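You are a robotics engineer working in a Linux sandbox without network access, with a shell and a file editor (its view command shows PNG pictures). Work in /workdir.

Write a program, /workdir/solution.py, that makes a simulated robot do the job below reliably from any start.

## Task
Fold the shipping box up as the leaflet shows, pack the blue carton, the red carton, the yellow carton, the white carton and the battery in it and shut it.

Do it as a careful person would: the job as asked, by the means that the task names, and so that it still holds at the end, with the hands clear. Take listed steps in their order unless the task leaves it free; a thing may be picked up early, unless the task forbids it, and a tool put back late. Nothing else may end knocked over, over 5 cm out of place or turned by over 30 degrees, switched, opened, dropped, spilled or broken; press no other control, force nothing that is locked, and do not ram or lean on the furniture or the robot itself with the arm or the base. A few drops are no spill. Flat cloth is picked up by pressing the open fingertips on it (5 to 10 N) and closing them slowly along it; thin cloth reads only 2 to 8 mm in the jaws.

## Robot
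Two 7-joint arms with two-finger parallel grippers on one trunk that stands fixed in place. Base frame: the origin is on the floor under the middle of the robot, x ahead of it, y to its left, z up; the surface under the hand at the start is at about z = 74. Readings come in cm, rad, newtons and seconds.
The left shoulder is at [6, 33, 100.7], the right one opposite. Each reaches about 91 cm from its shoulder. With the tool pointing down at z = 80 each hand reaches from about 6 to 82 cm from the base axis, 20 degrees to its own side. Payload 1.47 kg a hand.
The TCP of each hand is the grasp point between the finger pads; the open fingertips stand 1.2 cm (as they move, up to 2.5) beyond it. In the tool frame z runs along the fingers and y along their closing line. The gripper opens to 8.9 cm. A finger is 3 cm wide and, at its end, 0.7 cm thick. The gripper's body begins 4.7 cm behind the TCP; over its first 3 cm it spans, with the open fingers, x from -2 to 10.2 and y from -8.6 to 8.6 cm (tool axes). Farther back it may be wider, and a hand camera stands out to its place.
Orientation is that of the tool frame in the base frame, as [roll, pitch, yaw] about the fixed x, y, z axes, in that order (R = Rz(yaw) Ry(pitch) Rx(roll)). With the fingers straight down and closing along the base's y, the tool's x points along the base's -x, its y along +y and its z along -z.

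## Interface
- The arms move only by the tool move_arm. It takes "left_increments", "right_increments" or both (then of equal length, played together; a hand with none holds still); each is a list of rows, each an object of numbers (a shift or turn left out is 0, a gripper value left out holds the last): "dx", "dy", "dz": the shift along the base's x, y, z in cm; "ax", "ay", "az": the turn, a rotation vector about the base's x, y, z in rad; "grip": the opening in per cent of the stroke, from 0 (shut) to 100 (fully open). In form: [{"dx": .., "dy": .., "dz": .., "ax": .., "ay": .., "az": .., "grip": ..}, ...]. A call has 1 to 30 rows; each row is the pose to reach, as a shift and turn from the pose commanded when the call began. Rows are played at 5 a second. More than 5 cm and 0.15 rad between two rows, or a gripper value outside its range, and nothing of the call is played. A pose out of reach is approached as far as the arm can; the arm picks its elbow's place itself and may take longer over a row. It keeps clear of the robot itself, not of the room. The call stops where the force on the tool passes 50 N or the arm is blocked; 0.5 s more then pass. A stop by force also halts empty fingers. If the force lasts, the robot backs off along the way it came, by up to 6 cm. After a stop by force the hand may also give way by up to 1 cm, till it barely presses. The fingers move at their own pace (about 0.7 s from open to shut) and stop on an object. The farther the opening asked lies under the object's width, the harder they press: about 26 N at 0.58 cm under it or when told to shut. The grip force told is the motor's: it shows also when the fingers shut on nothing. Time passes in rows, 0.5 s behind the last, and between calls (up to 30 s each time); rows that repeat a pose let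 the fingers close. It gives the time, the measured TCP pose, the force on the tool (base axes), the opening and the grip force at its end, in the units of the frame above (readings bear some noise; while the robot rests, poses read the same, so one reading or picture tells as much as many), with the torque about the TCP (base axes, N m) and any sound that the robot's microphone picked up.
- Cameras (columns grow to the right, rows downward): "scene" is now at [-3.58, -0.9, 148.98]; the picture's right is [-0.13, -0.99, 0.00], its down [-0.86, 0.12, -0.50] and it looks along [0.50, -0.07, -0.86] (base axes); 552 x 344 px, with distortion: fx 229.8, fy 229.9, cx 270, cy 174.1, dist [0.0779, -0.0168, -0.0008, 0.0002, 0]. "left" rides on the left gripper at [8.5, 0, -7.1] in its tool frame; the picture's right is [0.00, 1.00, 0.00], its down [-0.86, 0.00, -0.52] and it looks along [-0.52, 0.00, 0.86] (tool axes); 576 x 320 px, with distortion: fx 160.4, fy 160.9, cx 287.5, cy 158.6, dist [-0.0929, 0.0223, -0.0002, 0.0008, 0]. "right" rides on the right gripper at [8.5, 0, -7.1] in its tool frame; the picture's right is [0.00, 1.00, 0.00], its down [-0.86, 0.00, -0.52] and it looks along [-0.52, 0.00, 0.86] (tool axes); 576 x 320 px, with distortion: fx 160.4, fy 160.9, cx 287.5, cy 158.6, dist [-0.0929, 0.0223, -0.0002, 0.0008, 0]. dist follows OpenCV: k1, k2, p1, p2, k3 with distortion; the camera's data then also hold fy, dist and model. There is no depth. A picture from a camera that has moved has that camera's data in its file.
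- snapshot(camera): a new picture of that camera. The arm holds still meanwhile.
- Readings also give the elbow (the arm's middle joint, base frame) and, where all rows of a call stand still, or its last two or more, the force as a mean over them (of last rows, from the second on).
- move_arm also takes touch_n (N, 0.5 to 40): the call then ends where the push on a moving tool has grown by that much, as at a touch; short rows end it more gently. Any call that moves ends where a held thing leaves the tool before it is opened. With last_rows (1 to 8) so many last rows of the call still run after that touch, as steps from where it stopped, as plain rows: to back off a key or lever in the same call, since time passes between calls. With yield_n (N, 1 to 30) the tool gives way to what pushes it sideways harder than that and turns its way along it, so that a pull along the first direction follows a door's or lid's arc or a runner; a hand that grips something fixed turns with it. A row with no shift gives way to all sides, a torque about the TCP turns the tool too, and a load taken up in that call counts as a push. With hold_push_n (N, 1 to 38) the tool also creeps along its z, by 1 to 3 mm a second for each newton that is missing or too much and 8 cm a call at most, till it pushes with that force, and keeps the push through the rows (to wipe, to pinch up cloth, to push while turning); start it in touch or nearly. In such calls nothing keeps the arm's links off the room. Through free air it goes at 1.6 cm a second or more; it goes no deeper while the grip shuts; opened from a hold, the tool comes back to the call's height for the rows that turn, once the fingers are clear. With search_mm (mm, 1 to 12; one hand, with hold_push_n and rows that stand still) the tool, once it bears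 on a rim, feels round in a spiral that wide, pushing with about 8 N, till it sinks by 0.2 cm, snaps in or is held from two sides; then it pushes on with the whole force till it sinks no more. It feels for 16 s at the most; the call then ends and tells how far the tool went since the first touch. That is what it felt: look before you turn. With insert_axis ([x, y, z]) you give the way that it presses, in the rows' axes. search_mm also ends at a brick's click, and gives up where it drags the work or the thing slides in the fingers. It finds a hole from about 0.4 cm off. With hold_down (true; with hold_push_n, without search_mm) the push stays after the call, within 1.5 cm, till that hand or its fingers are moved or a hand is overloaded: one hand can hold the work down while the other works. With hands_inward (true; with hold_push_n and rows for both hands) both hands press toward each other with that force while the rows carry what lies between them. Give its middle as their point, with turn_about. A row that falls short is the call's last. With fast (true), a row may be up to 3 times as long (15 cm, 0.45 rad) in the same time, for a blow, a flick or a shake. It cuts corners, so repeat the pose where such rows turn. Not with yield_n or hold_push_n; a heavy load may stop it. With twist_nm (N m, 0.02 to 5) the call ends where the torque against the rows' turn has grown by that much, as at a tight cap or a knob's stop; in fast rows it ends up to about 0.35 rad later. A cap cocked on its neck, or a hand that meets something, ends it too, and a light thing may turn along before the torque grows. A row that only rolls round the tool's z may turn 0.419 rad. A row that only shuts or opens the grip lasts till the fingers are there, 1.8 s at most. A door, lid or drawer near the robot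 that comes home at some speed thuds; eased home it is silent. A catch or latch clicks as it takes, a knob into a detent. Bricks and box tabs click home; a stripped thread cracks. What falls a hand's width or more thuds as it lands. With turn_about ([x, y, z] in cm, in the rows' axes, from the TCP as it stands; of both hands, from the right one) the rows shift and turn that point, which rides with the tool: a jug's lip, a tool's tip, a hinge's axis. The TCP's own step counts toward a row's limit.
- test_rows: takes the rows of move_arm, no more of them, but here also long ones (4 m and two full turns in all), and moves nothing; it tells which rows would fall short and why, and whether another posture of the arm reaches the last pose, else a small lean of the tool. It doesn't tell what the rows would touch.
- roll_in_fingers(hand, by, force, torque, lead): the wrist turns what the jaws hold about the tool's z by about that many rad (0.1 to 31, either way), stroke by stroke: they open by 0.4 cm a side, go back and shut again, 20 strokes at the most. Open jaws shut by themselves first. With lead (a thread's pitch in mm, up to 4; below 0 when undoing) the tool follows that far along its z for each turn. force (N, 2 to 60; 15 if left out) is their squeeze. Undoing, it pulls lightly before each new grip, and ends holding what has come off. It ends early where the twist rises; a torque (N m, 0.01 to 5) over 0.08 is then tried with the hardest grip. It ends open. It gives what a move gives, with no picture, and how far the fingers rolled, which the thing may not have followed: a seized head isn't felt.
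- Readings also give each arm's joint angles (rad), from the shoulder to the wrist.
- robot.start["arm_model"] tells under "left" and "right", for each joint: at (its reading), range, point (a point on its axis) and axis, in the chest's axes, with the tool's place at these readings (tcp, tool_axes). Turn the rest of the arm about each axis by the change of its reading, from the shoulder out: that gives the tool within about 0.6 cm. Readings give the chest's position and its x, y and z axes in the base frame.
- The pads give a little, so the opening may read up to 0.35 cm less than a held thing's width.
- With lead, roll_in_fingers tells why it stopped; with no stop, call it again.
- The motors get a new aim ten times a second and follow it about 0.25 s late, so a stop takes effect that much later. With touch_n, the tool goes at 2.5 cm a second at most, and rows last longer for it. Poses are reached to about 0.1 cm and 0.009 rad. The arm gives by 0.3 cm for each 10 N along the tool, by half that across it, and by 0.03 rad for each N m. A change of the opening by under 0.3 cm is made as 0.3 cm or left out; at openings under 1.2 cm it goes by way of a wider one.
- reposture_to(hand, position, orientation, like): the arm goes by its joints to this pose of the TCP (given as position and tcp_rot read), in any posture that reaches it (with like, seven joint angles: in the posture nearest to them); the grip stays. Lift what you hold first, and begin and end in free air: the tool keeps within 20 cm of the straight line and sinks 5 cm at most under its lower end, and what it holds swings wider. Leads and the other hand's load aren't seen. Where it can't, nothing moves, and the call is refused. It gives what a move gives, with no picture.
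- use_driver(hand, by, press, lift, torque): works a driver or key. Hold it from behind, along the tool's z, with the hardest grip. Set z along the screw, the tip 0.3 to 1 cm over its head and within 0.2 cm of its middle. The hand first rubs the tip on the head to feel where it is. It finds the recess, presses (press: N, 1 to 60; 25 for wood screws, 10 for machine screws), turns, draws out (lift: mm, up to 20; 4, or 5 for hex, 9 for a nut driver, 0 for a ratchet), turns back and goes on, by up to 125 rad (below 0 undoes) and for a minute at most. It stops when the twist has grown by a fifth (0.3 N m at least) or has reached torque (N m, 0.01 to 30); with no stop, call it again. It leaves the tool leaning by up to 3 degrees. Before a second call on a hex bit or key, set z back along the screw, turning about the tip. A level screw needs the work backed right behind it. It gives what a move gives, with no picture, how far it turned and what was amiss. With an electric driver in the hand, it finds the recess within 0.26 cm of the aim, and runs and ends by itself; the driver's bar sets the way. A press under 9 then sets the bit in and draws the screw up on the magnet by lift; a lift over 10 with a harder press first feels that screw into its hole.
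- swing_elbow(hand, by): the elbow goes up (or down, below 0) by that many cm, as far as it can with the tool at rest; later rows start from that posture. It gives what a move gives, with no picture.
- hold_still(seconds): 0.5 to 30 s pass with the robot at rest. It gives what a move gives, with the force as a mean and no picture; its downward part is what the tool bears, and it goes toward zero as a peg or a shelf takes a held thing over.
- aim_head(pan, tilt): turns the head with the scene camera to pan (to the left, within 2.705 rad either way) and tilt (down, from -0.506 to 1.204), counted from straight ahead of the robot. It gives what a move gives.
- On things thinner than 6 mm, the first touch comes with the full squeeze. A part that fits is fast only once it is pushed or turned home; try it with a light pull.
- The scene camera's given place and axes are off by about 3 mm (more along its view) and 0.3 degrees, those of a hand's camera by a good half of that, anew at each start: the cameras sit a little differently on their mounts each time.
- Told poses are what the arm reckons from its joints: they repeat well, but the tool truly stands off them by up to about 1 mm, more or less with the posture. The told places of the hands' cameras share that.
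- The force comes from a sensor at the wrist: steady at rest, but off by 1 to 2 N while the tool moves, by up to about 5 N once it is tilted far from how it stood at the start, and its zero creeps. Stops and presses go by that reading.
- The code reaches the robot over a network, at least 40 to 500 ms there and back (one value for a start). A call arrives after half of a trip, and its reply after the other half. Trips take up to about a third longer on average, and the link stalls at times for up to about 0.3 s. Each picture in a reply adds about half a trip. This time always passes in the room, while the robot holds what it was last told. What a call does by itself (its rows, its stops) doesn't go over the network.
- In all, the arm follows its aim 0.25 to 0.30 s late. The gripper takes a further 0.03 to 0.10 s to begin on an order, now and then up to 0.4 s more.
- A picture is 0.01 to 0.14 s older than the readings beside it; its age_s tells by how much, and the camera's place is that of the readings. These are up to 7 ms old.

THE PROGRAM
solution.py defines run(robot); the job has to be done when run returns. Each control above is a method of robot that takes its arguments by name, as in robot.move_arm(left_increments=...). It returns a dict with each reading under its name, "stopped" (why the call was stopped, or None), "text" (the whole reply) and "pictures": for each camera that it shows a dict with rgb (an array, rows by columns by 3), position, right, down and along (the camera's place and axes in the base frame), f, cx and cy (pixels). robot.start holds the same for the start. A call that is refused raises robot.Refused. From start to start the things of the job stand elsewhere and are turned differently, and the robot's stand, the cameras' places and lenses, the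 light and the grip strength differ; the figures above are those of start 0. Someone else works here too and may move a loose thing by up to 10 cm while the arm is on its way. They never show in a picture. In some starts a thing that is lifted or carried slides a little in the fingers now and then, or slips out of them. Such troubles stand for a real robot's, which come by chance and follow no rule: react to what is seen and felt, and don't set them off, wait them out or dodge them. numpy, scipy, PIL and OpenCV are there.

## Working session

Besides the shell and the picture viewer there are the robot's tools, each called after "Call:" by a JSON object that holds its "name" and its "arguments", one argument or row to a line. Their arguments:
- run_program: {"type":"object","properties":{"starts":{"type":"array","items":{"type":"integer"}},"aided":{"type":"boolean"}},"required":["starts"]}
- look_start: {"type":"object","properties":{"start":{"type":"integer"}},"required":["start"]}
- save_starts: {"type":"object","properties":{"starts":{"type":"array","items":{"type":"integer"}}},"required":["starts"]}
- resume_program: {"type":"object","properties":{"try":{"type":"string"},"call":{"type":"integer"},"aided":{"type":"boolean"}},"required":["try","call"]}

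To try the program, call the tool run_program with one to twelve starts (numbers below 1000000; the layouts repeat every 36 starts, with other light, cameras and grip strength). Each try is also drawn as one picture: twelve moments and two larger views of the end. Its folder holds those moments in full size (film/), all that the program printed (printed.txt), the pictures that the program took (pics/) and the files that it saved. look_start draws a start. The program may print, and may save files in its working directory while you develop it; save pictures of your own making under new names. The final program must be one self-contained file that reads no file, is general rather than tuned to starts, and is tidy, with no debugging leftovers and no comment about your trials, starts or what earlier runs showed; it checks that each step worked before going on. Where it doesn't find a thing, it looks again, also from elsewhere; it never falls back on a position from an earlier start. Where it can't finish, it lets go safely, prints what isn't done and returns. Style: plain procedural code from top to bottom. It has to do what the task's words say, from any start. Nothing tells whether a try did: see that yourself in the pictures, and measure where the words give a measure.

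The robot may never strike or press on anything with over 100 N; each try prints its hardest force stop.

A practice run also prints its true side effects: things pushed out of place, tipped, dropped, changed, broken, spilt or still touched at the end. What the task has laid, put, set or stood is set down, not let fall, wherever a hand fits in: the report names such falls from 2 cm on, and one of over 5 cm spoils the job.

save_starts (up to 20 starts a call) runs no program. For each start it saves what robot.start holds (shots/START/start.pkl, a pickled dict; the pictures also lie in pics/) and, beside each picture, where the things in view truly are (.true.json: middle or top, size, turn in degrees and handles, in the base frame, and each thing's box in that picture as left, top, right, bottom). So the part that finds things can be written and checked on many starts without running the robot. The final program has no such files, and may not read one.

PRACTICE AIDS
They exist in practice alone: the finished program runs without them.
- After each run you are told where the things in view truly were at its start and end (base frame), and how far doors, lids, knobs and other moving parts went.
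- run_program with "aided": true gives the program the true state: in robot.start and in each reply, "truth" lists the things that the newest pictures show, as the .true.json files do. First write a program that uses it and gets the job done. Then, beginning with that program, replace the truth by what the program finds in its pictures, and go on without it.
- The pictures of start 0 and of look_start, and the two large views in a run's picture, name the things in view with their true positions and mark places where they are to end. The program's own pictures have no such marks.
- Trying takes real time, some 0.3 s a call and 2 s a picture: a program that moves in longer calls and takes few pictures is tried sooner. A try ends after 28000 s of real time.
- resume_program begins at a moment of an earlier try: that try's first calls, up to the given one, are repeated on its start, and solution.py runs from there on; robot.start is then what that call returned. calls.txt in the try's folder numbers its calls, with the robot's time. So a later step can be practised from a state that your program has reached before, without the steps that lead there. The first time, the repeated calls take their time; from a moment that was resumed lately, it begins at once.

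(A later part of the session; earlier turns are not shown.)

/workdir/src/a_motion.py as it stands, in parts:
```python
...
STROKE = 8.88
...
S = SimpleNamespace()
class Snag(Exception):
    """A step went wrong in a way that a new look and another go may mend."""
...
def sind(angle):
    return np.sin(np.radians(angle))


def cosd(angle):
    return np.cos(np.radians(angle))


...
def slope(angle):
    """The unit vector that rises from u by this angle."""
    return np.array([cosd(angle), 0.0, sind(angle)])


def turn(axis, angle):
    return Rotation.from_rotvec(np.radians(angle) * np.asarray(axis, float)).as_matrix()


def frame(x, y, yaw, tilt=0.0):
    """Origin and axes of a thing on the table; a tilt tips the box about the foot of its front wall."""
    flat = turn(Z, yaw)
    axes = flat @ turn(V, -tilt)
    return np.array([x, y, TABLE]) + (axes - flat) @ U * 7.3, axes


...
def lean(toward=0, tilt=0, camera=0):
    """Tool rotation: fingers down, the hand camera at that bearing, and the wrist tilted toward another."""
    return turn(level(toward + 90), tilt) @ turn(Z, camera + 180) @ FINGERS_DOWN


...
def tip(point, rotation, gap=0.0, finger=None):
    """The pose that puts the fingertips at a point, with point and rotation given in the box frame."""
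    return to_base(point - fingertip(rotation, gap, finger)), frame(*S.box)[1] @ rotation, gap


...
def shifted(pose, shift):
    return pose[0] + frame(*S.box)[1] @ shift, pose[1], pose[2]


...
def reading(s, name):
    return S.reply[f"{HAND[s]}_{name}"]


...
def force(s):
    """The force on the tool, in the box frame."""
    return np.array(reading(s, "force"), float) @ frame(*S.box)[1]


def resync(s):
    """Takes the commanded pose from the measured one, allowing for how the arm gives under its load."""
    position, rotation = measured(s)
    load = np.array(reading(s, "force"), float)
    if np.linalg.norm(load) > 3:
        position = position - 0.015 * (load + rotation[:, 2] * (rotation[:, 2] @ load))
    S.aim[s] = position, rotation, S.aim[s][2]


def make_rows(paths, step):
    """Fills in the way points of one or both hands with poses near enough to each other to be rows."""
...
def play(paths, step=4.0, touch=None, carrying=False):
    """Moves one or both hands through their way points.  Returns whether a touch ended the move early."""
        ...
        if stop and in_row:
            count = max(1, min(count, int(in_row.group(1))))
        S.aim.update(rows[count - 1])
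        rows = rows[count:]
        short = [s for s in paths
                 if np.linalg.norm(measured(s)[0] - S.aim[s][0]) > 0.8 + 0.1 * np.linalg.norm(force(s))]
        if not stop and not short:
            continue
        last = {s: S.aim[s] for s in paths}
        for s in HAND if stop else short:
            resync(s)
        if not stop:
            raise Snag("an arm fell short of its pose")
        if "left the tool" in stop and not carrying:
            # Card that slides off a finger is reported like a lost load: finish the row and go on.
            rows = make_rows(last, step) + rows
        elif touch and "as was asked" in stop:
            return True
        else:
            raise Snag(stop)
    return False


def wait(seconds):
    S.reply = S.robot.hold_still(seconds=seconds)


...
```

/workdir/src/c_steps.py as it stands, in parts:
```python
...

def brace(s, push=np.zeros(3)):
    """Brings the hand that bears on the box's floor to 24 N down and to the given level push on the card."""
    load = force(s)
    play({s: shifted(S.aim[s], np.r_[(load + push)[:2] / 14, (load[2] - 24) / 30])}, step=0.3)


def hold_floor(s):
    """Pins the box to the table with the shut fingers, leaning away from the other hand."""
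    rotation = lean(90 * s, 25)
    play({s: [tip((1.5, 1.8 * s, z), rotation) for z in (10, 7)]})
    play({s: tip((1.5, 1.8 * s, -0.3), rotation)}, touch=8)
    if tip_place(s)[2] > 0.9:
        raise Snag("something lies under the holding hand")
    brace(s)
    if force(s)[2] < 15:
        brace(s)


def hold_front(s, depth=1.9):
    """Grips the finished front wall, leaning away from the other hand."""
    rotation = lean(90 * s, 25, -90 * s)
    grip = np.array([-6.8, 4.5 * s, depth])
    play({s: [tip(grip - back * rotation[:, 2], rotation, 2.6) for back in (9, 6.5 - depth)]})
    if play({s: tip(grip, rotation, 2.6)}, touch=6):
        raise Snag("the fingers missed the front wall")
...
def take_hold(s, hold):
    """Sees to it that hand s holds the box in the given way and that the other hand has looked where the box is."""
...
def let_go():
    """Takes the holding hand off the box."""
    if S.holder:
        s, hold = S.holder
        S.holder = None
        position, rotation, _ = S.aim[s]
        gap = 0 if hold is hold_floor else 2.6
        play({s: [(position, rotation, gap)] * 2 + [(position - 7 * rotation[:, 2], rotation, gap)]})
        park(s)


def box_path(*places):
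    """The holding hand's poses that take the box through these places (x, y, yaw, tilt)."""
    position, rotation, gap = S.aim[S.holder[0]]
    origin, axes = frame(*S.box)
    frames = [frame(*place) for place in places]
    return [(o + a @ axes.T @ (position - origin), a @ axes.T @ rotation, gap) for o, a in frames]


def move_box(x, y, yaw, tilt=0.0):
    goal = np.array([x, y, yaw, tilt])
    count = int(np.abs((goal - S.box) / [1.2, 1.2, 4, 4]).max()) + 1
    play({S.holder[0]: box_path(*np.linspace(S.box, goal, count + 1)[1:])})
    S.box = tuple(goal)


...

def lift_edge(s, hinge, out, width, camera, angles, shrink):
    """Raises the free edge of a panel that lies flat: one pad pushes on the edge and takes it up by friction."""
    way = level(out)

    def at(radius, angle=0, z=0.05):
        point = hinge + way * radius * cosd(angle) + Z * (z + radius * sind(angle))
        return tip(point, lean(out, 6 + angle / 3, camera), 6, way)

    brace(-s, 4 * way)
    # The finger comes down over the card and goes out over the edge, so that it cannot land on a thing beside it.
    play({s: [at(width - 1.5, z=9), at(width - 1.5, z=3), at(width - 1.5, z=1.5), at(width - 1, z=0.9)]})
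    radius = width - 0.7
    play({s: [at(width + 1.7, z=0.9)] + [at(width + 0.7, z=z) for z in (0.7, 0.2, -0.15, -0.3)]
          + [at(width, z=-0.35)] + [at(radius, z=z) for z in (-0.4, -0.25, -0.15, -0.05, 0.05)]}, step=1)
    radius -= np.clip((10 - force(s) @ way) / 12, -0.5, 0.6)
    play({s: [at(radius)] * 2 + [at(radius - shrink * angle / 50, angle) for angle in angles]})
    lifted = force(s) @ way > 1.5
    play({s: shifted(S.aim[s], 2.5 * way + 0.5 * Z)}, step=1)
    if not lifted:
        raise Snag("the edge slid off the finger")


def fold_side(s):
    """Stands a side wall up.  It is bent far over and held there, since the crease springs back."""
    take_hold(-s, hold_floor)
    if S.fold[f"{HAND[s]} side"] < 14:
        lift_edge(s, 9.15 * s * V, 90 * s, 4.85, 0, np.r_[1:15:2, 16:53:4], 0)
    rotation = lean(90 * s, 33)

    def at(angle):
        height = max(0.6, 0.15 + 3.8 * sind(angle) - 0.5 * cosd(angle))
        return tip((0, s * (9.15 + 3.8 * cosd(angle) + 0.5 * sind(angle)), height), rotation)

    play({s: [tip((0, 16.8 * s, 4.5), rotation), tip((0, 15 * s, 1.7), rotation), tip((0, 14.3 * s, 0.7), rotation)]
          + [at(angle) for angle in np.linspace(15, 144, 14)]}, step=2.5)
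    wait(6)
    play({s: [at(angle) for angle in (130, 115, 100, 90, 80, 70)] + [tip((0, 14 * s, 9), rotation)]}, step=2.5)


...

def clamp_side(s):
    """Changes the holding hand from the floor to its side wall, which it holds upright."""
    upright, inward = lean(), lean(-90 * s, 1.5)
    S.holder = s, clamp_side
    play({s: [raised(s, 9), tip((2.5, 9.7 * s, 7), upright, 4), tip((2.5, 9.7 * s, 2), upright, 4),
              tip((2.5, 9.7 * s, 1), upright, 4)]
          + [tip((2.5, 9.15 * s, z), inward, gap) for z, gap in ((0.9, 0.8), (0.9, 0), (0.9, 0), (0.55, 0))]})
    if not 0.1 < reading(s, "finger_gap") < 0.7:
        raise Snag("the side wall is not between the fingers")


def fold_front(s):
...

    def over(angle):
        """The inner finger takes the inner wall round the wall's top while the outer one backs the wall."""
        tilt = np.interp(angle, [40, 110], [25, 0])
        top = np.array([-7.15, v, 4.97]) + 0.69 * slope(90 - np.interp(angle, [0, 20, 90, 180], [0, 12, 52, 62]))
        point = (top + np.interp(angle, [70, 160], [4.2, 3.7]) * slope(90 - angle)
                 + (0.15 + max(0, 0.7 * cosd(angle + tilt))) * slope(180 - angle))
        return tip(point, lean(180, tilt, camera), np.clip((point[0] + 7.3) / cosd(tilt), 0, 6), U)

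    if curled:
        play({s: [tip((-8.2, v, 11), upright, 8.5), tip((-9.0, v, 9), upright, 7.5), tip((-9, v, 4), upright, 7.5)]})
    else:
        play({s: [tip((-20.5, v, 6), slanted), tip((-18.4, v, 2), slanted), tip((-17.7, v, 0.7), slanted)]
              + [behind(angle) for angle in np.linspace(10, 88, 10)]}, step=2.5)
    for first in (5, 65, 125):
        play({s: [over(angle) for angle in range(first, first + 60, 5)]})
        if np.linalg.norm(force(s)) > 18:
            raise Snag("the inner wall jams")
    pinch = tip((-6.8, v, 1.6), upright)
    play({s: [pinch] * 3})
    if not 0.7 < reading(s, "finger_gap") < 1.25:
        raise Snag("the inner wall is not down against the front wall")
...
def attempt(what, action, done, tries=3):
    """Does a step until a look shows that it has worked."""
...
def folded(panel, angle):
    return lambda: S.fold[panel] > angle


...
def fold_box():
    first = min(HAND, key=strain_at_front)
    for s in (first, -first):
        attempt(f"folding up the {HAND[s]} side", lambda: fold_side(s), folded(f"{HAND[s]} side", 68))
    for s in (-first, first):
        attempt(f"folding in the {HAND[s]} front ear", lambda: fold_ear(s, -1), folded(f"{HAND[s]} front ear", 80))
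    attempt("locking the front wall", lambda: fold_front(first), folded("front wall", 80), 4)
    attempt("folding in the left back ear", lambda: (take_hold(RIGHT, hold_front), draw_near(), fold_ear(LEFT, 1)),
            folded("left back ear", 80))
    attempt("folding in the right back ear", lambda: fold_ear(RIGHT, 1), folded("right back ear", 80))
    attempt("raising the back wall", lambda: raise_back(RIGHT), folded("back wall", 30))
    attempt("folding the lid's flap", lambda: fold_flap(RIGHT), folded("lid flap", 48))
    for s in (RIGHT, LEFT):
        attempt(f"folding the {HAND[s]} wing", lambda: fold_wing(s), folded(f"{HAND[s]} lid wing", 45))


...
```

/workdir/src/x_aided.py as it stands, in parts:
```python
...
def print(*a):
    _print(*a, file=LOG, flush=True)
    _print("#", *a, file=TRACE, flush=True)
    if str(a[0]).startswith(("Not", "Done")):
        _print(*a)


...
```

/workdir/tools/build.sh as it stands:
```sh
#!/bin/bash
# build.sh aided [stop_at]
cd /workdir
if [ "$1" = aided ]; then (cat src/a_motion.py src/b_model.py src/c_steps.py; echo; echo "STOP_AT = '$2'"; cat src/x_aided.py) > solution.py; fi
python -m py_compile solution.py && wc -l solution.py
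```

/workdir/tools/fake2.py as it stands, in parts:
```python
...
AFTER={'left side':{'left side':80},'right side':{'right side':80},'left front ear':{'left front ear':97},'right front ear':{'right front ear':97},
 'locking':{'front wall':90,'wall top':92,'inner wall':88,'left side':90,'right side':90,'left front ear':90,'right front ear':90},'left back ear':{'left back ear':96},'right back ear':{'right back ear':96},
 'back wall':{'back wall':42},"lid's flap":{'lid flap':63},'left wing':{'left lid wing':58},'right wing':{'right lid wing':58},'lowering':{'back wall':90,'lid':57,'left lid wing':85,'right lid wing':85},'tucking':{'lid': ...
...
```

```bash
cd /workdir; grep -B3 -A2 "lifted" runs/0[123]*/printed.txt | cut -c1-150 | tail -50; grep -n "def run" -A14 runs/023_start26/solution.py
```

```text
--
runs/021_start26/printed.txt-  box[43.5, -6.3, 74.1] -5/0  : rbe=-1 rfe=97 rs=80
runs/021_start26/printed.txt-touch r [-18.1  -0.1   0. ] F [-2.1 -2.5  6.8] g 5.6 t 111.1
runs/021_start26/printed.txt-squeeze r [-17.2   0.1   0.1] F [-9.  -1.2  5.1] g 5.73 t 113.0
runs/021_start26/printed.txt:lifted r [-14.8   0.    5.6] F [-0.4  0.1 -0.4] g 5.5 t 116.1
runs/021_start26/printed.txt:  box[43.6, -6.4, 74.1] -5/0  lifted: fw=1 iw=-1 rbe=-1 rfe=97 rs=80 wt=-1
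runs/021_start26/printed.txt-up r [-8.2  0.   8.6] F [-0.7 -0.1 -0.1] g 0.0 t 122.6
runs/021_start26/printed.txt-  box[43.6, -6.4, 74.1] -5/0  : fw=1 iw=-1 rbe=-1 rfe=97 rs=80 wt=-1
--
runs/023_start26/printed.txt-[ 0.1  13.97  0.03] [ 1.29 10.55  1.8 ]
runs/023_start26/printed.txt-[ 0.13 13.91  0.53] [ 1.84 10.   -0.5 ]
runs/023_start26/printed.txt-  box[43.1, -6.3, 74.1] -5/0  : ls=6 rbe=-1 rfe=-1 rs=79
runs/023_start26/printed.txt:lifted l [ 0.2 12.3  3.6] F [-3.7 12.1  7.5] g 6.27 t 56.0
runs/023_start26/printed.txt-  box[43.1, -6.3, 74.1] -5/0  : ls=47 rbe=-1 rfe=-1 rs=79
runs/023_start26/printed.txt-folded l [0.1 6.7 2.7] F [-0.5  4.5  2. ] g 0.0 t 71.0
--
runs/023_start26/printed.txt-[-17.23  -0.22   0.06] [-7.55  1.45  5.7 ]
runs/023_start26/printed.txt-[-16.76  -0.33   1.4 ] [-0.31  0.07 -0.3 ]
runs/023_start26/printed.txt-  box[43.6, -6.5, 74.1] -5/0  : iw=1 lbe=-1 lfe=97 ls=80 rbe=-1 rfe=97 rs=80 wt=1
runs/023_start26/printed.txt:lifted r [-15.   -0.4   5.5] F [-0.7  0.2 -0.4] g 6.02 t 120.5
runs/023_start26/printed.txt-  box[43.6, -6.5, 74.1] -5/0  : iw=1 lbe=-1 lfe=97 ls=80 rbe=-1 rfe=97 rs=80 wt=1
--
runs/026_start26/printed.txt-brace l [2.2 1.6 0.3] F [-0.2  1.7 21.3] g 0.0 t 123.6
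runs/026_start26/printed.txt-[-17.16   0.09   0.08] [-9.91  0.65  0.9 ]
runs/026_start26/printed.txt:lifted r [-15.7   0.1   4.7] F [-5.  -0.2  0.2] g 6.11 t 132.6
runs/026_start26/printed.txt-  box[43.6, -6.5, 74.1] -5/0  : fw=19 iw=10 lbe=-1 lfe=97 ls=80 rbe=-1 rfe=97 rs=80 wt=12
runs/026_start26/printed.txt:  box[43.6, -6.5, 74.1] -5/0  lifted: fw=3 lbe=-1 lfe=97 ls=80 rbe=-1 rfe=97 rs=80
runs/026_start26/printed.txt-up r [-8.2  0.1  8.7] F [-0.4  0.4 -0.3] g 0.0 t 139.6
runs/026_start26/printed.txt-  box[43.6, -6.5, 74.1] -5/0  : fw=3 lbe=-1 lfe=97 ls=80 rbe=-1 rfe=97 rs=80
--
runs/027_start26/printed.txt-brace l [2.2 1.6 0.3] F [-0.2  1.5 21.3] g 0.0 t 123.6
runs/027_start26/printed.txt-[-17.17   0.14   0.07] [-9.31  0.71  0.8 ]
runs/027_start26/printed.txt:lifted r [-12.5   0.1   7.1] F [-2.8 -0.1 -0.1] g 6.08 t 134.1
runs/027_start26/printed.txt-  box[43.7, -6.5, 74.1] -5/0  : fw=45 iw=9 lbe=-1 lfe=97 ls=80 rbe=-1 rfe=97 rs=80 wt=11
runs/027_start26/printed.txt:  box[43.7, -6.6, 74.1] -5/0  lifted: fw=18 lbe=-1 lfe=97 ls=80 rbe=-1 rfe=97 rs=80 wt=1
runs/027_start26/printed.txt-up r [-8.2  0.1  8.7] F [-1.7 -0.4  0.4] g 0.0 t 141.2
runs/027_start26/printed.txt-  box[43.7, -6.6, 74.1] -5/0  : fw=83 iw=5 lbe=-1 lfe=97 ls=80 rbe=-1 rfe=97 rs=80 wt=6
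--
runs/028_start26/printed.txt-hold l [3.8 2.8 0.5] F [-7.3  5.  35.5] g 0.0 t 125.4
runs/028_start26/printed.txt-brace l [3.7 2.8 0.6] F [ 7.4 -6.6 24. ] g 0.0 t 126.5
runs/028_start26/printed.txt-[-17.37   0.15   0.05] [-11.51   0.6    1.2 ]
runs/028_start26/printed.txt:lifted r [-12.7   0.1   7.2] F [-3.1  0.6 -0.3] g 6.08 t 137.2
runs/028_start26/printed.txt-  box[43.5, -6.3, 74.1] -5/0  : fw=44 iw=9 lbe=-1 lfe=97 ls=73 rbe=-1 rfe=97 rs=80 wt=14
runs/028_start26/printed.txt-up r [-8.2  0.   9.2] F [-2.  -0.5  0. ] g 0.0 t 143.7
--
runs/029_start26/printed.txt-brace l [2.2 1.6 0.3] F [-0.2  1.5 21.3] g 0.0 t 123.6
runs/029_start26/printed.txt-[-17.17   0.14   0.07] [-9.31  0.71  0.8 ]
runs/029_start26/printed.txt:lifted r [-12.5   0.1   7.1] F [-2.8 -0.1 -0.1] g 6.08 t 134.1
runs/029_start26/printed.txt-  box[43.7, -6.5, 74.1] -5/0  : fw=45 iw=9 lbe=-1 lfe=97 ls=80 rbe=-1 rfe=97 rs=80 wt=11
runs/029_start26/printed.txt-clamp l [2.2 9.4 0.4] F [-2.1  1.3  6.8] g 0.29 t 140.3
140:def run(robot):
141-  try:
142-    begin(robot); setbox((43.1,-6.3),-5)
143-    side(1); ear(1,-1)
144-    hold(1,2,1.5); ear(-1,-1); look('scene')
145-    front(-1); look('scene')
146-  except SystemExit: pass
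```

```bash
cd /workdir; python - <<'E'
def sub(p,a,b):
    s=open(p).read(); assert s.count(a)==1,(p,a,s.count(a)); open(p,'w').write(s.replace(a,b))
def between(p,a,b,new):
    s=open(p).read(); i=s.index(a); j=s.index(b,i); open(p,'w').write(s[:i]+new+s[j:])
A,C,X='src/a_motion.py','src/c_steps.py','src/x_aided.py'
sub(A,'''    """Origin and axes of a thing on the table; a tilt tips the box about the foot of its front wall."""''','''    """Origin and axes of a thing on the table.  A tilt tips the box over its front edge, or (below 0) its back edge."""''')
sub(A,"@ U * 7.3, axes","@ U * 7.3 * np.sign(tilt), axes")
sub(A,'''    if np.linalg.norm(load) > 3:
        position = position - 0.015 * (load + rotation[:, 2] * (rotation[:, 2] @ load))
    S.aim[s] = position, rotation, S.aim[s][2]''','''    S.aim[s] = position - 0.05 * load * (np.linalg.norm(load) > 3), rotation, S.aim[s][2]''')
sub(A,"last = {s: S.aim[s] for s in paths}","last = dict(S.aim)")
sub(A,'''            # Card that slides off a finger is reported like a lost load: finish the row and go on.
            rows = make_rows(last, step) + rows''','''            # Card that slides off a finger is reported like a lost load: both hands take up their poses again.
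            play(last, step)''')
between(C,"def brace(","def hold_floor",'''def brace(s, push=np.zeros(3)):
    """Brings the hand that bears on the box's floor to 28 N down and to the given level push on the card."""
    play({s: shifted(S.aim[s], (force(s) + push - 28 * Z) / 16)}, step=0.4)


''')
sub(C,'''    brace(s)
    if force(s)[2] < 15:
        brace(s)
''','''    brace(s)


def hold_side(s):
    """Grips a side wall and holds it upright."""
    upright, inward = lean(), lean(-90 * s, 1.5)
    play({s: [tip((2.5, 9.7 * s, z), upright, 4) for z in (10, 6, 2, 1)]
          + [tip((2.5, 9.15 * s, z), inward, gap) for z, gap in ((0.9, 0.8), (0.9, 0), (0.9, 0), (0.55, 0))]})
    if not 0.1 < reading(s, "finger_gap") < 0.7:
        raise Snag("the side wall is not between the fingers")
''')
between(C,"def lift_edge(","def fold_side",'''def lift_side(s):
    """Raises the edge of a side that lies flat: one pad pushes on the edge and takes it up by friction."""
    def at(radius, z, angle=0):
        point = (0, s * (9.15 + radius * cosd(angle)), z + radius * sind(angle))
        return tip(point, lean(90 * s, 6 + angle / 3), 6, s * V)

    brace(-s, 4 * s * V)
    # The finger comes down over the card and goes out over the edge, so that it cannot land on a thing beside it.
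    play({s: [at(3.3, z) for z in (9, 3, 1.5)] + [at(3.8, 0.9)]})
    unloaded = force(s)[2]
    play({s: [at(6.5, 0.9)] + [at(5.5, z) for z in (0.7, 0.2, -0.15, -0.35)]}, step=1)
    table = -0.35 + np.clip((force(s)[2] - unloaded) / 28, 0, 0.6)
    play({s: [at(4.85, table - 0.3)] + [at(4.1, table - press) for press in (0.35, 0.25, 0.15, 0.1, 0.1)]}, step=1)
    radius = 4.1 - np.clip((12 - s * force(s)[1]) / 12, -0.5, 0.6)
    play({s: [at(radius, table - 0.1)] * 2 + [at(radius, table - 0.1, angle) for angle in np.r_[1:15:2, 16:53:4]]})
    lifted = s * force(s)[1] > 1.5
    play({s: shifted(S.aim[s], 2.5 * s * V + 0.5 * Z)}, step=1)
    if not lifted:
        raise Snag("the edge slid off the finger")


''')
sub(C,"lift_edge(s, 9.15 * s * V, 90 * s, 4.85, 0, np.r_[1:15:2, 16:53:4], 0)","lift_side(s)")
between(C,"def clamp_side(","    def over(angle)",'''def lift_front(s):
    """Tips the box back so that a pad gets under the front edge, and takes the edge up as the box is set down."""
    rotation, flat = lean(180, 16, 90 * s), S.box[:3]
    move_box(*flat, -12)

    def at(angle, radius=9.85):
        own = turn(V, S.box[3]) @ rotation
        return tip(np.array([-7.15, 0, 0.15]) + radius * slope(180 - angle) + 2 * own[:, 2], own, 8.5, -U)

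    play({s: [shifted(at(0, 12), 6 * Z), at(0, 12), at(0, 10.6)]})
    play({s: [at(angle) for angle in (0, 2, 5, 9, 14)]}, step=0.4)
    tilts, lifting = np.linspace(-12, 0, 7)[1:], []
    lowering = box_path(*[(*flat, tilt) for tilt in tilts])
    for tilt, angle in zip(tilts, np.linspace(20, 50, 6)):
        S.box = *flat, tilt
        lifting.append(at(angle))
    play({s: lifting, -s: lowering})
    play({s: [at(angle) for angle in np.linspace(56, 86, 6)]})
    wait(2)
    play({s: [at(angle) for angle in (74, 62, 50, 40)] + [at(36, 12), shifted(at(36, 12), 5 * Z)]})


def fold_front(s):
    """Raises the front wall, rolls its inner half over the ears and presses the tabs into the floor."""
    camera, v = 90 * s, 1.5 * s
    curled = S.fold["wall top"] + S.fold["inner wall"] > 50
    slanted, upright = lean(180, 20, camera), lean(camera=camera)
    take_hold(-s, hold_side)

    def behind(angle):
        return tip((-7.15 - 9 * cosd(angle) - 0.75 * sind(angle), v, 0.15 + 9 * sind(angle) - 0.5 * cosd(angle)), slanted)

''')
sub(C,"[40, 110], [25, 0]","[40, 110], [20, 0]")
sub(C,'''        play({s: [tip((-20.5, v, 6), slanted), tip((-18.4, v, 2), slanted), tip((-17.7, v, 0.7), slanted)]
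              + [behind(angle) for angle in np.linspace(10, 88, 10)]}, step=2.5)''','''        play({s: [tip((-19, v, 10), slanted), tip((-19, v, 3), slanted)]
              + [behind(angle) for angle in np.linspace(22, 88, 9)]}, step=2.5)''')
sub(C,'''    attempt("locking the front wall"''','''    attempt("raising the front wall", lambda: (take_hold(-first, hold_side), lift_front(first)), folded("front wall", 22))
    attempt("locking the front wall"''')
sub(C,'''        resync(s)
        position, rotation, _ = S.aim[s]
        gap = min(STROKE''','''        position, rotation, _ = S.aim[s]
        gap = min(STROKE''')
s=open(X).read()
s+='''

_run = run


def run(robot):
    import traceback
    try:
        _run(robot)
    except Exception:
        print(traceback.format_exc())
        print("Not finished: CRASH")
'''
open(X,'w').write(s)
sub('tools/fake2.py',"'locking':","'raising the front':{'front wall':38},'locking':")
E
export OMP_NUM_THREADS=1; python tools/fake2.py 0 2 7 16 34 13 9 21| grep -E "==|front wall|rror" | cut -c1-150; tools/build.sh aided "back ear"; grep -n "lift_edge/521" runs/044_start0/trace.txt | head -0; grep "==" runs/044_start{0,2,16}/log.txt | grep locking
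```

```text
== 0 [ 50.  -1. -20.] t=534 ('GRIP', 'whi', 'skew 15 tilt 0 gap 5.6', True)
   raising front wall    arms 2.25 knuckle/tool
   locking front wall    arms 2.23 cam/knuckle
== 2 [41. -1. 28.] t=544 
   raising front wall    arms 2.25 tool/knuckle
   locking front wall    arms 2.23 knuckle/cam | item -1.00 r:blu | joint 0.05 r4 | jump -0.56 l7
== 7 [50.  9. 29.] t=536 ('GRIP', 'red', 'skew 15 tilt 0 gap 5.9', True) ('GRIP', 'yel', 'skew -15 tilt 0 gap 5.3', True)
   raising front wall    arms 2.26 tool/knuckle
   locking front wall    arms 2.23 knuckle/cam | joint 0.15 r7 | jump -0.78 r5
== 16 [ 61. -20.  -8.] t=529 ('GRIP', 'bat', 'skew 0 tilt 14 gap 4.6', True)
   raising front wall    arms 1.49 tool/wrist
   locking front wall    arms 1.85 wrist/wrist
== 34 [ 50.   6. -34.] t=527 
   raising front wall    arms 2.26 knuckle/tool
   locking front wall    arms 2.23 cam/knuckle | joint 0.13 l4 | jump -0.61 r5
== 13 [ 54. -14.  15.] t=525 ('GRIP', 'red', 'skew 0 tilt 28 gap 5.0', True)
   raising front wall    arms 2.27 tool/knuckle
   locking front wall    arms 2.23 knuckle/cam | joint 0.13 r4
== 9 [ 56.   6. -20.] t=532 ('GRIP', 'blu', 'skew 0 tilt 28 gap 5.0', True) ('GRIP', 'whi', 'skew 30 tilt 14 gap 6.8', True)
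   raising front wall    arms 2.26 knuckle/tool
   locking front wall    arms 2.23 cam/knuckle | jump -0.58 l3
== 21 [ 47.   8. -20.] t=526 
   raising front wall    arms 2.25 knuckle/tool
   locking front wall    arms 2.23 cam/knuckle | joint 0.03 l4 | jump -0.56 r5
1192 solution.py
runs/044_start0/log.txt:== locking the front wall  (call 73, t=148)
runs/044_start2/log.txt:== locking the front wall  (call 72, t=158)
runs/044_start16/log.txt:== locking the front wall  (call 73, t=138)
```

```bash
cd /workdir; tools/build.sh aided ""
```

```text
1192 solution.py
```

Call:
{"name": "run_program", "arguments": {
  "starts": [0,2,13,16],
  "aided": true
}}

```text
start 0: the program ran to its end; ended at 334 s after 154 calls; force stops 0; side effects: none; picture: runs/045_start0/film.png
truly, at the start (base frame, cm): shipping box middle [49.6, -0.7, 74.1], turned -110.0 degrees; carton middle [34.0, -27.5, 75.0], turned 50.0 degrees; shipping box inside top [49.8, -0.8, 74.3], turned -110.0 degrees; carton middle [34.1, 25.7, 75.0], turned 94.0 degrees; carton middle [39.5, -17.0, 74.9], turned -122.0 degrees; carton middle [69.1, 29.6, 75.0], turned 41.0 degrees; battery middle [63.7, 18.6, 74.8], turned -58.0 degrees; shipping box left front ear middle [44.4, 13.5, 74.1], turned to -0.0 degrees (shut 90.0, open 0.0); shipping box left side middle [53.6, 10.2, 74.1], turned to 0.0 degrees (shut 90.0, open 0.0); polish bottle middle [39.2, 37.0, 78.4], turned -90.0 degrees; shipping box right side middle [45.7, -11.6, 74.1], turned to 0.0 degrees (shut 90.0, open 0.0); shipping box right front ear middle [36.5, -8.3, 74.1], turned to -0.0 degrees (shut 90.0, open 0.0); shipping box right back ear middle [54.6, -14.8, 74.1], turned to 0.0 degrees (shut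 90.0, open 0.0); shipping box left back ear middle [62.5, 6.9, 74.1], turned to 0.0 degrees (shut 90.0, open 0.0); duster middle [54.8, 41.1, 76.0], its own corners [[48.4, 48.3, 76.8], [53.5, 40.3, 74.1], [51.8, 35.9, 75.9], [60.0, 49.0, 74.1]], 26% lying open; shipping box front wall middle [40.6, 2.6, 74.1], turned to -0.0 degrees (shut 90.0, open 0.0)
truly, at the end (base frame, cm): shipping box middle [52.4, 4.4, 74.1], turned -122.0 degrees; carton middle [34.0, -27.5, 75.0], turned 50.0 degrees; shipping box inside top [52.6, 4.3, 74.3], turned -122.0 degrees; carton middle [34.1, 25.7, 75.0], turned 94.0 degrees; carton middle [39.5, -17.0, 74.9], turned -122.0 degrees; carton middle [69.1, 29.6, 75.0], turned 41.0 degrees; battery middle [63.7, 18.6, 74.8], turned -58.0 degrees; shipping box right back ear middle [55.4, -8.8, 76.5], turned to -1.0 degrees (shut 90.0, open 0.0); shipping box left front ear middle [50.5, 13.6, 77.1], turned to 95.7 degrees (shut 90.0, open 0.0); shipping box inner wall middle [43.1, 10.2, 80.9], turned to 1.4 degrees (shut 90.0, open 0.0); shipping box left side middle [57.5, 12.6, 76.5], turned to 78.5 degrees (shut 90.0, open 0.0); shipping box right lid wing middle [62.9, -14.6, 74.2], turned to 0.6 degrees (shut 90.0, open 0.0); shipping box right side middle [47.3, -3.7, 76.5], turned to 79.4 degrees (shut 90.0, open 0.0); shipping box wall top middle [43.7, 9.8, 78.3], turned to 21.1 degrees (shut 90.0, open 0.0); polish bottle middle [39.2, 37.0, 78.4], turned -90.0 degrees; duster middle [54.8, 41.1, 76.0], its own corners [[48.4, 48.3, 76.8], [53.5, 40.3, 74.1], [51.8, 35.9, 75.9], [60.0, 49.0, 74.1]], 26% lying open
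truly, parts that move: shipping box left front ear turns from 90 (shut) to 0 (open) degrees: -0 at the start, -1.1 to 166.9 on the way, 95.7 at the end; shipping box left side turns from 90 (shut) to 0 (open) degrees: 0 at the start, 0 to 134.8 on the way, 78.5 at the end; shipping box right side turns from 90 (shut) to 0 (open) degrees: 0 at the start, 0 to 135.4 on the way, 79.4 at the end; shipping box right front ear turns from 90 (shut) to 0 (open) degrees: -0 at the start, -2.1 to 167.8 on the way, 98.2 at the end; shipping box right back ear turns from 90 (shut) to 0 (open) degrees: 0 at the start, -2 to 0.1 on the way, -1 at the end; shipping box left back ear turns from 90 (shut) to 0 (open) degrees: 0 at the start, -1.1 to 0.1 on the way, -0.9 at the end; shipping box front wall turns from 90 (shut) to 0 (open) degrees: -0 at the start, -0.6 to 91.3 on the way, 70.6 at the end; shipping box wall top turns from 90 (shut) to 0 (open) degrees: -0 at the start, -0 to 42.8 on the way, 21.1 at the end
Not finished: gave up at locking the front wall.

start 2: the program ran to its end; ended at 353 s after 157 calls; force stops 0; side effects: none; picture: runs/045_start2/film.png
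truly, at the start (base frame, cm): shipping box middle [40.9, -1.1, 74.1], turned -62.0 degrees; carton middle [32.0, -26.2, 75.0], turned -22.0 degrees; shipping box inside top [41.0, -1.1, 74.3], turned -62.0 degrees; carton middle [44.6, 21.4, 75.0], turned 92.0 degrees; carton middle [69.6, -11.1, 74.9], turned -23.0 degrees; carton middle [59.2, 27.4, 75.0], turned 130.0 degrees; battery middle [31.7, 31.3, 74.8], turned 120.0 degrees; polish bottle middle [39.2, 37.0, 78.4], turned -90.0 degrees; oil bottle middle [39.2, 43.5, 77.8], turned -90.0 degrees; duster middle [54.8, 41.1, 76.0], its own corners [[48.4, 48.3, 76.8], [53.5, 40.3, 74.1], [51.9, 35.9, 75.9], [60.0, 49.0, 74.1]], 26% lying open; lube bottle middle [39.2, 49.5, 77.0], turned -90.0 degrees; pick tin middle [32.2, 40.5, 75.4], turned -90.0 degrees; shipping box left lid wing middle [52.6, 17.0, 74.1], turned to 0.0 degrees (shut 90.0, open 0.0); shipping box right side middle [46.3, -11.4, 74.1], turned to 0.0 degrees (shut 90.0, open 0.0); shipping box right back ear middle [54.7, -6.9, 74.1], turned to 0.0 degrees (shut 90.0, open 0.0); fret eraser middle [32.2, 48.5, 75.5], turned 0.0 degrees
truly, at the end (base frame, cm): shipping box middle [41.1, -2.1, 74.2], turned -61.0 degrees; carton middle [32.0, -26.2, 75.0], turned -22.0 degrees; shipping box inside top [41.2, -2.0, 74.3], turned -61.0 degrees; carton middle [44.6, 21.4, 75.0], turned 92.0 degrees; carton middle [69.6, -11.1, 74.9], turned -23.0 degrees; carton middle [59.2, 27.4, 75.0], turned 130.0 degrees; battery middle [31.7, 31.3, 74.8], turned 120.0 degrees; shipping box left back ear middle [44.7, 11.0, 76.5], turned to -0.1 degrees (shut 90.0, open 0.0); shipping box right front ear middle [38.7, -11.2, 77.1], turned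 to 95.7 degrees (shut 90.0, open 0.0); shipping box right side middle [45.8, -10.5, 76.5], turned to 78.2 degrees (shut 90.0, open 0.0); shipping box left side middle [36.4, 6.4, 76.5], turned to 78.5 degrees (shut 90.0, open 0.0); shipping box left lid wing middle [52.5, 16.3, 74.2], turned to 0.2 degrees (shut 90.0, open 0.0); shipping box inner wall middle [29.5, -8.5, 78.6], turned to 2.4 degrees (shut 90.0, open 0.0); polish bottle middle [39.2, 37.0, 78.4], turned -90.0 degrees; shipping box wall top middle [30.8, -7.8, 76.3], turned to 33.5 degrees (shut 90.0, open 0.0); shipping box front wall middle [32.9, -6.6, 75.1], turned to 22.4 degrees (shut 90.0, open 0.0)
truly, parts that move: shipping box left lid wing turns from 90 (shut) to 0 (open) degrees: 0 at the start, 0 to 0.2 on the way, 0.2 at the end; shipping box right side turns from 90 (shut) to 0 (open) degrees: 0 at the start, 0 to 134.2 on the way, 78.2 at the end; shipping box right back ear turns from 90 (shut) to 0 (open) degrees: 0 at the start, -0.2 to 0.1 on the way, -0.2 at the end; shipping box left back ear turns from 90 (shut) to 0 (open) degrees: 0 at the start, -0.1 to 0.1 on the way, -0.1 at the end; shipping box left side turns from 90 (shut) to 0 (open) degrees: 0 at the start, 0 to 133.6 on the way, 78.5 at the end; shipping box back wall turns from 90 (shut) to 0 (open) degrees: -0 at the start, -0.5 to 2.5 on the way, -0 at the end; shipping box lid turns from 90 (shut) to 0 (open) degrees: -0 at the start, -0.1 to 4.9 on the way, 4.9 at the end; shipping box left front ear turns from 90 (shut) to 0 (open) degrees: -0 at the start, -0 to 167.8 on the way, 97.7 at the end
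Not finished: gave up at locking the front wall.

start 13: the program ran to its end; ended at 290 s after 144 calls; force stops 0; side effects: none; picture: runs/045_start13/film.png
truly, at the start (base frame, cm): shipping box middle [54.5, -14.2, 74.1], turned -75.0 degrees; carton middle [61.2, -41.0, 75.0], turned -42.0 degrees; shipping box inside top [54.7, -14.2, 74.3], turned -75.0 degrees; carton middle [77.7, 9.6, 75.0], turned -151.0 degrees; carton middle [67.1, -30.2, 74.9], turned -7.0 degrees; carton middle [50.5, 21.8, 75.0], turned -37.0 degrees; battery middle [65.1, 15.4, 74.8], turned 43.0 degrees; polish bottle middle [44.2, 27.0, 78.4], turned -90.0 degrees; shipping box left side middle [51.5, -3.0, 74.1], turned to 0.0 degrees (shut 90.0, open 0.0); shipping box right front ear middle [48.1, -27.9, 74.1], turned to -0.0 degrees (shut 90.0, open 0.0); shipping box right side middle [57.5, -25.4, 74.1], turned to 0.0 degrees (shut 90.0, open 0.0); shipping box left front ear middle [42.1, -5.6, 74.1], turned to -0.0 degrees (shut 90.0, open 0.0); oil bottle middle [44.2, 33.5, 77.8], turned -90.0 degrees; pick tin middle [37.2, 30.5, 75.4], turned -90.0 degrees; shipping box left back ear middle [60.7, -0.6, 74.1], turned to 0.0 degrees (shut 90.0, open 0.0); shipping box right back ear middle [66.7, -22.9, 74.1], turned to 0.0 degrees (shut 90.0, open 0.0)
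truly, at the end (base frame, cm): shipping box middle [53.7, -15.3, 74.2], turned -77.0 degrees; carton middle [61.2, -41.0, 75.0], turned -42.0 degrees; shipping box inside top [53.9, -15.3, 74.3], turned -77.0 degrees; carton middle [77.7, 9.6, 75.0], turned -151.0 degrees; carton middle [67.1, -30.2, 74.9], turned -7.0 degrees; carton middle [50.5, 21.8, 75.0], turned -37.0 degrees; battery middle [65.1, 15.4, 74.8], turned 43.0 degrees; shipping box right side middle [55.9, -24.7, 76.5], turned to 79.3 degrees (shut 90.0, open 0.0); shipping box left back ear middle [60.8, -3.8, 76.5], turned to -0.2 degrees (shut 90.0, open 0.0); shipping box left side middle [51.5, -6.0, 76.5], turned to 78.7 degrees (shut 90.0, open 0.0); shipping box right front ear middle [48.9, -23.4, 77.1], turned to 95.6 degrees (shut 90.0, open 0.0); shipping box right back ear middle [65.2, -22.5, 76.5], turned to -1.0 degrees (shut 90.0, open 0.0); shipping box inner wall middle [45.6, -17.2, 80.0], turned to 34.7 degrees (shut 90.0, open 0.0); shipping box left front ear middle [45.3, -10.4, 77.1], turned to 85.6 degrees (shut 90.0, open 0.0); shipping box left lid wing middle [69.7, -0.8, 74.2], turned to 0.1 degrees (shut 90.0, open 0.0); shipping box wall top middle [43.8, -17.7, 78.2], turned to 54.8 degrees (shut 90.0, open 0.0)
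truly, parts that move: shipping box left side turns from 90 (shut) to 0 (open) degrees: 0 at the start, 0 to 134.3 on the way, 78.7 at the end; shipping box right front ear turns from 90 (shut) to 0 (open) degrees: -0 at the start, -1.8 to 166.5 on the way, 95.6 at the end; shipping box right side turns from 90 (shut) to 0 (open) degrees: 0 at the start, 0 to 135.2 on the way, 79.3 at the end; shipping box left front ear turns from 90 (shut) to 0 (open) degrees: -0 at the start, -0.3 to 166.2 on the way, 85.6 at the end; shipping box left back ear turns from 90 (shut) to 0 (open) degrees: 0 at the start, -0.3 to 0.2 on the way, -0.2 at the end; shipping box right back ear turns from 90 (shut) to 0 (open) degrees: 0 at the start, -1.8 to 0.1 on the way, -1 at the end; shipping box left lid wing turns from 90 (shut) to 0 (open) degrees: 0 at the start, 0 to 0.1 on the way, 0.1 at the end; shipping box back wall turns from 90 (shut) to 0 (open) degrees: -0 at the start, -0.9 to 2.5 on the way, -0.1 at the end
Not finished: gave up at locking the front wall.

start 16: the program ran to its end; ended at 326 s after 166 calls; force stops 0; side effects: none; picture: runs/045_start16/film.png
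truly, at the start (base frame, cm): shipping box middle [61.1, -19.6, 74.1], turned -98.0 degrees; carton middle [47.2, -36.5, 75.0], turned -163.0 degrees; shipping box inside top [61.3, -19.6, 74.3], turned -98.0 degrees; carton middle [58.4, 5.7, 75.0], turned -1.0 degrees; carton middle [64.0, -38.1, 74.9], turned -13.0 degrees; carton middle [62.8, 16.4, 75.0], turned -34.0 degrees; battery middle [72.4, 9.0, 74.8], turned -35.0 degrees; shipping box inner wall middle [46.2, -17.5, 74.1], turned to 0.0 degrees (shut 90.0, open 0.0); shipping box right front ear middle [49.8, -29.7, 74.1], turned to -0.0 degrees (shut 90.0, open 0.0); shipping box wall top middle [48.9, -17.9, 74.1], turned to -0.0 degrees (shut 90.0, open 0.0); shipping box front wall middle [51.6, -18.3, 74.1], turned to -0.0 degrees (shut 90.0, open 0.0); shipping box left front ear middle [53.1, -6.8, 74.1], turned to -0.0 degrees (shut 90.0, open 0.0); polish bottle middle [49.2, 27.0, 78.4], turned -90.0 degrees; shipping box right side middle [59.5, -31.1, 74.1], turned to 0.0 degrees (shut 90.0, open 0.0); pick tin middle [42.2, 30.5, 75.4], turned -90.0 degrees; shipping box left side middle [62.7, -8.1, 74.1], turned to 0.0 degrees (shut 90.0, open 0.0)
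truly, at the end (base frame, cm): shipping box middle [61.2, -17.9, 74.2], turned -99.0 degrees; carton middle [47.2, -36.5, 75.0], turned -163.0 degrees; shipping box inside top [61.4, -17.9, 74.3], turned -99.0 degrees; carton middle [58.4, 5.7, 75.0], turned -1.0 degrees; carton middle [64.0, -38.1, 74.9], turned -13.0 degrees; carton middle [62.8, 16.4, 75.0], turned -34.0 degrees; battery middle [72.4, 9.0, 74.8], turned -35.0 degrees; shipping box left side middle [62.7, -8.4, 76.5], turned to 78.5 degrees (shut 90.0, open 0.0); shipping box right side middle [59.7, -27.4, 76.5], turned to 79.2 degrees (shut 90.0, open 0.0); shipping box right back ear middle [69.1, -28.9, 76.5], turned to -1.1 degrees (shut 90.0, open 0.0); shipping box left front ear middle [55.8, -10.2, 77.1], turned to 95.2 degrees (shut 90.0, open 0.0); shipping box left back ear middle [72.2, -9.8, 76.5], turned to -1.1 degrees (shut 90.0, open 0.0); shipping box right front ear middle [53.7, -23.5, 77.1], turned to 94.9 degrees (shut 90.0, open 0.0); shipping box right lid wing middle [78.3, -31.2, 74.2], turned to 0.1 degrees (shut 90.0, open 0.0); shipping box inner wall middle [48.1, -15.8, 78.5], turned to 0.9 degrees (shut 90.0, open 0.0); shipping box wall top middle [49.6, -16.0, 76.3], turned to 33.3 degrees (shut 90.0, open 0.0)
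truly, parts that move: shipping box inner wall turns from 90 (shut) to 0 (open) degrees: 0 at the start, 0 to 14.5 on the way, 0.9 at the end; shipping box right front ear turns from 90 (shut) to 0 (open) degrees: -0 at the start, -1.6 to 166.1 on the way, 94.9 at the end; shipping box wall top turns from 90 (shut) to 0 (open) degrees: -0 at the start, -0 to 64.1 on the way, 33.3 at the end; shipping box front wall turns from 90 (shut) to 0 (open) degrees: -0 at the start, -0.5 to 49.3 on the way, 22.5 at the end; shipping box left front ear turns from 90 (shut) to 0 (open) degrees: -0 at the start, -1.5 to 166.5 on the way, 95.2 at the end; shipping box right side turns from 90 (shut) to 0 (open) degrees: 0 at the start, 0 to 135.1 on the way, 79.2 at the end; shipping box left side turns from 90 (shut) to 0 (open) degrees: 0 at the start, 0 to 135 on the way, 78.5 at the end; shipping box left back ear turns from 90 (shut) to 0 (open) degrees: 0 at the start, -1.4 to 0.1 on the way, -1.1 at the end
Not finished: gave up at locking the front wall.
```

```bash
cd /workdir; cat > tools/t.sh <<'E'
#!/bin/bash
# t.sh run start pattern n : trace from the first line that matches
grep -A$4 -m1 "$3" runs/$1_start$2/trace.txt | sed -E 's/ q\[[^]]*\]//g; s/ t[0-9]+ / /; s/\[ +/[/g; s/ +/ /g; s/\. /.0 /g' | cut -c1-${5:-140}
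E
chmod +x tools/t.sh; tools/t.sh 045 0 "raising the front" 32; for s in 2 13 16; do sed -n '/raising the front/,$p' runs/045_start$s/log.txt | grep -v "==" | cut -c1-120| head -12; done
```

```text
# == raising the front wall (call 73, t=150)
c74 let_go/445 [-6.4 20.0 16.9] g0.00 F[-0.0 -0.2 -0.3] | [1.7 -5.2 5.0 ] g0.00 F[0.4 0.0 -0.3]
c75 park/249 [-6.4 20.0 16.9] g0.00 F[-0.3 -0.3 -0.1] | [8.1 -19.5 17.0 ] g0.00 F[-0.0 -0.2 -0.1]
c76 hold_side/405 [-6.4 20.0 16.9] g0.00 F[0.1 -0.2 0.0 ] | [2.5 -9.1 0.8] g0.28 F[-1.8 -2.5 6.7]
# box 49.4 -0.3 -20 ls=79 lfe=96 rs=91 rfe=98
c80 move_box/460 [-6.3 19.9 16.9] g0.00 F[0.3 -0.2 -0.1] | [2.8 -9.1 1.8] g0.28 F[-1.0 -1.4 4.5]
c81 lift_front/582 [-13.2 0.1 0.3] g8.55 F[-2.8 0.2 -0.1] | [2.6 -9.1 0.7] g0.32 F[-0.3 -0.1 3.5]
c82 lift_front/583 [-12.3 0.0 2.6] g8.72 F[-8.2 2.0 -0.2] | [3.1 -9.3 0.8] g0.32 F[7.0 -1.6 1.9]
c83 lift_front/589 [-9.0 0.0 7.] g8.64 F[-4.8 0.3 3.2] | [3.0 -9.3 0.8] g0.32 F[7.3 -2.5 4.2]
c84 lift_front/590 [-3.2 -0.0 9.3] g8.53 F[-0.1 -0.4 0.0 ] | [2.5 -9.1 0.8] g0.28 F[-0.1 -0.5 4.7]
c85 lift_front/591 [-3.2 -0.0 9.3] g8.53 F[-0.2 -0.4 0.1] | [2.5 -9.1 0.8] g0.28 F[-0.2 -0.1 4.3]
c86 lift_front/592 [-12.2 -0.0 11.5] g8.53 F[0.0 -0.3 0.0 ] | [2.5 -9.1 0.7] g0.28 F[0.2 -0.2 4.8]
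c87 park/249 [-6.3 20.1 17.0 ] g0.00 F[0.1 -0.2 -0.3] | [2.5 -9.1 0.7] g0.28 F[-0.1 -0.1 4.3]
# box 49.4 -0.2 -20 fw=5 wt=16 ls=79 lfe=96 rs=91 rfe=98
# == raising the front wall (call 90, t=183)
c91 move_box/460 [-6.3 20.0 17.0 ] g0.00 F[-0.2 -0.2 0.0 ] | [2.8 -9.2 1.6] g0.28 F[-1.3 -0.4 3.5]
c92 lift_front/582 [-13.1 -0.0 0.4] g8.53 F[-0.2 -0.3 -0.0 ] | [2.6 -9.2 0.7] g0.28 F[-1.1 -0.4 3.0 ]
c93 lift_front/583 [-12.0 -0.0 2.8] g8.53 F[-0.5 -0.0 -0.7] | [2.6 -9.2 0.7] g0.28 F[-1.3 -0.4 3.5]
c94 lift_front/589 [-8.9 -0.0 7.0 ] g8.60 F[-3.0 0.3 0.6] | [2.7 -9.3 0.7] g0.32 F[3.3 -1.2 3.1]
c95 lift_front/590 [-3.2 -0.1 9.4] g8.55 F[-2.2 0.2 2.9] | [2.7 -9.3 0.7] g0.32 F[2.6 -1.4 3.3]
c96 lift_front/591 [-3.2 -0.1 9.4] g8.55 F[-2.2 0.3 3.0 ] | [2.7 -9.3 0.7] g0.32 F[2.9 -1.6 3.2]
c97 lift_front/592 [-12.2 0.0 11.5] g8.53 F[-0.1 -0.4 0.2] | [2.6 -9.2 0.7] g0.28 F[1.4 -0.8 3.5]
c98 park/249 [-6.2 20.1 17.0 ] g0.00 F[-0.3 -0.3 -0.1] | [2.6 -9.2 0.7] g0.28 F[1.4 -0.6 3.5]
# box 49.4 -0.3 -20 fw=33 wt=21 ls=79 lfe=96 rs=91 rfe=98
# == locking the front wall (call 101, t=207)
c102 fold_front/616 [-8.2 1.5 9.1] g0.00 F[-1.6 0.4 0.2] | [2.5 -9.1 0.7] g0.28 F[0.9 -0.8 3.4]
c103 fold_front/619 [-5.4 1.4 7.5] g4.16 F[-2.3 -0.1 3.5] | [2.5 -9.1 0.7] g0.32 F[0.7 -0.6 3.6]
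c104 fold_front/619 [-5.4 1.5 3.6] g4.12 F[-2.4 -0.1 0.3] | [2.6 -9.1 0.7] g0.32 F[1.4 -0.2 3.3]
c105 fold_front/619 [-6.5 1.5 3.1] g1.25 F[-9.8 4.8 31.5] | [2.6 -9.2 0.7] g0.32 F[2.8 -0.6 3.6]
# locking the front wall: the inner wall jams
c106 back_off/979 [-6.9 1.4 9.6] g2.76 F[-0.9 -0.8 0.5] | [2.5 -9.2 0.6] g0.32 F[1.4 -0.7 3.9]
c107 back_off/979 [-6.9 1.5 9.6] g2.76 F[-0.2 -0.3 0.4] | [2.5 -9.1 8.4] g1.81 F[0.5 -0.4 -0.5]
c108 park/249 [-6.3 20.0 17.1] g0.00 F[-0.1 0.1 0.2] | [8.0 -19.3 17.0 ] g0.00 F[0.4 -0.3 -0.6]
   box 40.5 -1.5 28 ls=91 lfe=98 rs=79 rfe=96
   box 40.4 -1.5 28 ls=91 lfe=98 rs=79 rfe=96
      q l4:2.3..2.7 l6:0.0..0.8 r4:2.6..2.9
   box 40.5 -1.5 28 fw=24 wt=34 iw=3 ls=91 lfe=98 rs=79 rfe=96
      q r4:2.6..2.9
locking the front wall: the inner wall is not down against the front wall
   box 40.6 -1.7 28 fw=22 wt=34 ls=78 lfe=98 rs=78 rfe=96
      q l4:2.4..2.7 r4:2.5..2.8
   box 40.6 -1.7 28 fw=22 wt=34 ls=92 lfe=98 rs=78 rfe=96
locking the front wall: the inner wall is not down against the front wall
   box 40.7 -1.9 28 fw=22 wt=34 ls=78 lfe=98 rs=78 rfe=96
      q l4:2.4..2.7 r4:2.5..2.8
   box 54.4 -14.8 14 ls=91 lfe=95 rs=79 rfe=95
   box 54.5 -14.7 14 fw=43 ls=91 lfe=95 rs=79 rfe=95
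      q r4:2.4..2.8
   NOTE c92 fold_front: stopped in row 12 (right hand): the held thing left the tool
locking the front wall: the inner wall is not down against the front wall
   box 54.3 -14.9 14 fw=43 wt=55 iw=35 ls=79 lfe=88 rs=79 rfe=88
   box 54.4 -15.0 14 fw=52 wt=55 iw=35 ls=91 lfe=89 rs=79 rfe=88
locking the front wall: the inner wall jams
   box 54.3 -15.0 14 fw=52 wt=55 iw=35 ls=79 lfe=84 rs=79 rfe=96
   box 54.4 -15.0 14 fw=46 wt=55 iw=35 ls=92 lfe=88 rs=79 rfe=95
locking the front wall: the inner wall jams
   box 54.4 -15.1 14 fw=46 wt=55 iw=35 ls=79 lfe=85 rs=79 rfe=96
   box 60.7 -18.8 -8 ls=79 lfe=95 rs=92 rfe=95
   box 60.7 -18.8 -8 fw=24 wt=34 ls=79 lfe=95 rs=92 rfe=95
locking the front wall: the inner wall is not down against the front wall
   box 60.7 -18.6 -8 fw=24 wt=33 ls=79 lfe=95 rs=79 rfe=95
   box 60.9 -18.5 -8 fw=22 wt=33 ls=79 lfe=95 rs=91 rfe=95
locking the front wall: the inner wall is not down against the front wall
   box 60.9 -18.3 -9 fw=22 wt=33 ls=79 lfe=95 rs=79 rfe=95
   box 61.1 -18.3 -9 fw=22 wt=33 ls=79 lfe=95 rs=92 rfe=95
locking the front wall: the inner wall is not down against the front wall
   box 61.1 -18.1 -9 fw=22 wt=33 ls=79 lfe=95 rs=79 rfe=95
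   box 61.1 -18.1 -9 fw=22 wt=33 ls=79 lfe=95 rs=91 rfe=95
locking the front wall: the inner wall is not down against the front wall
```

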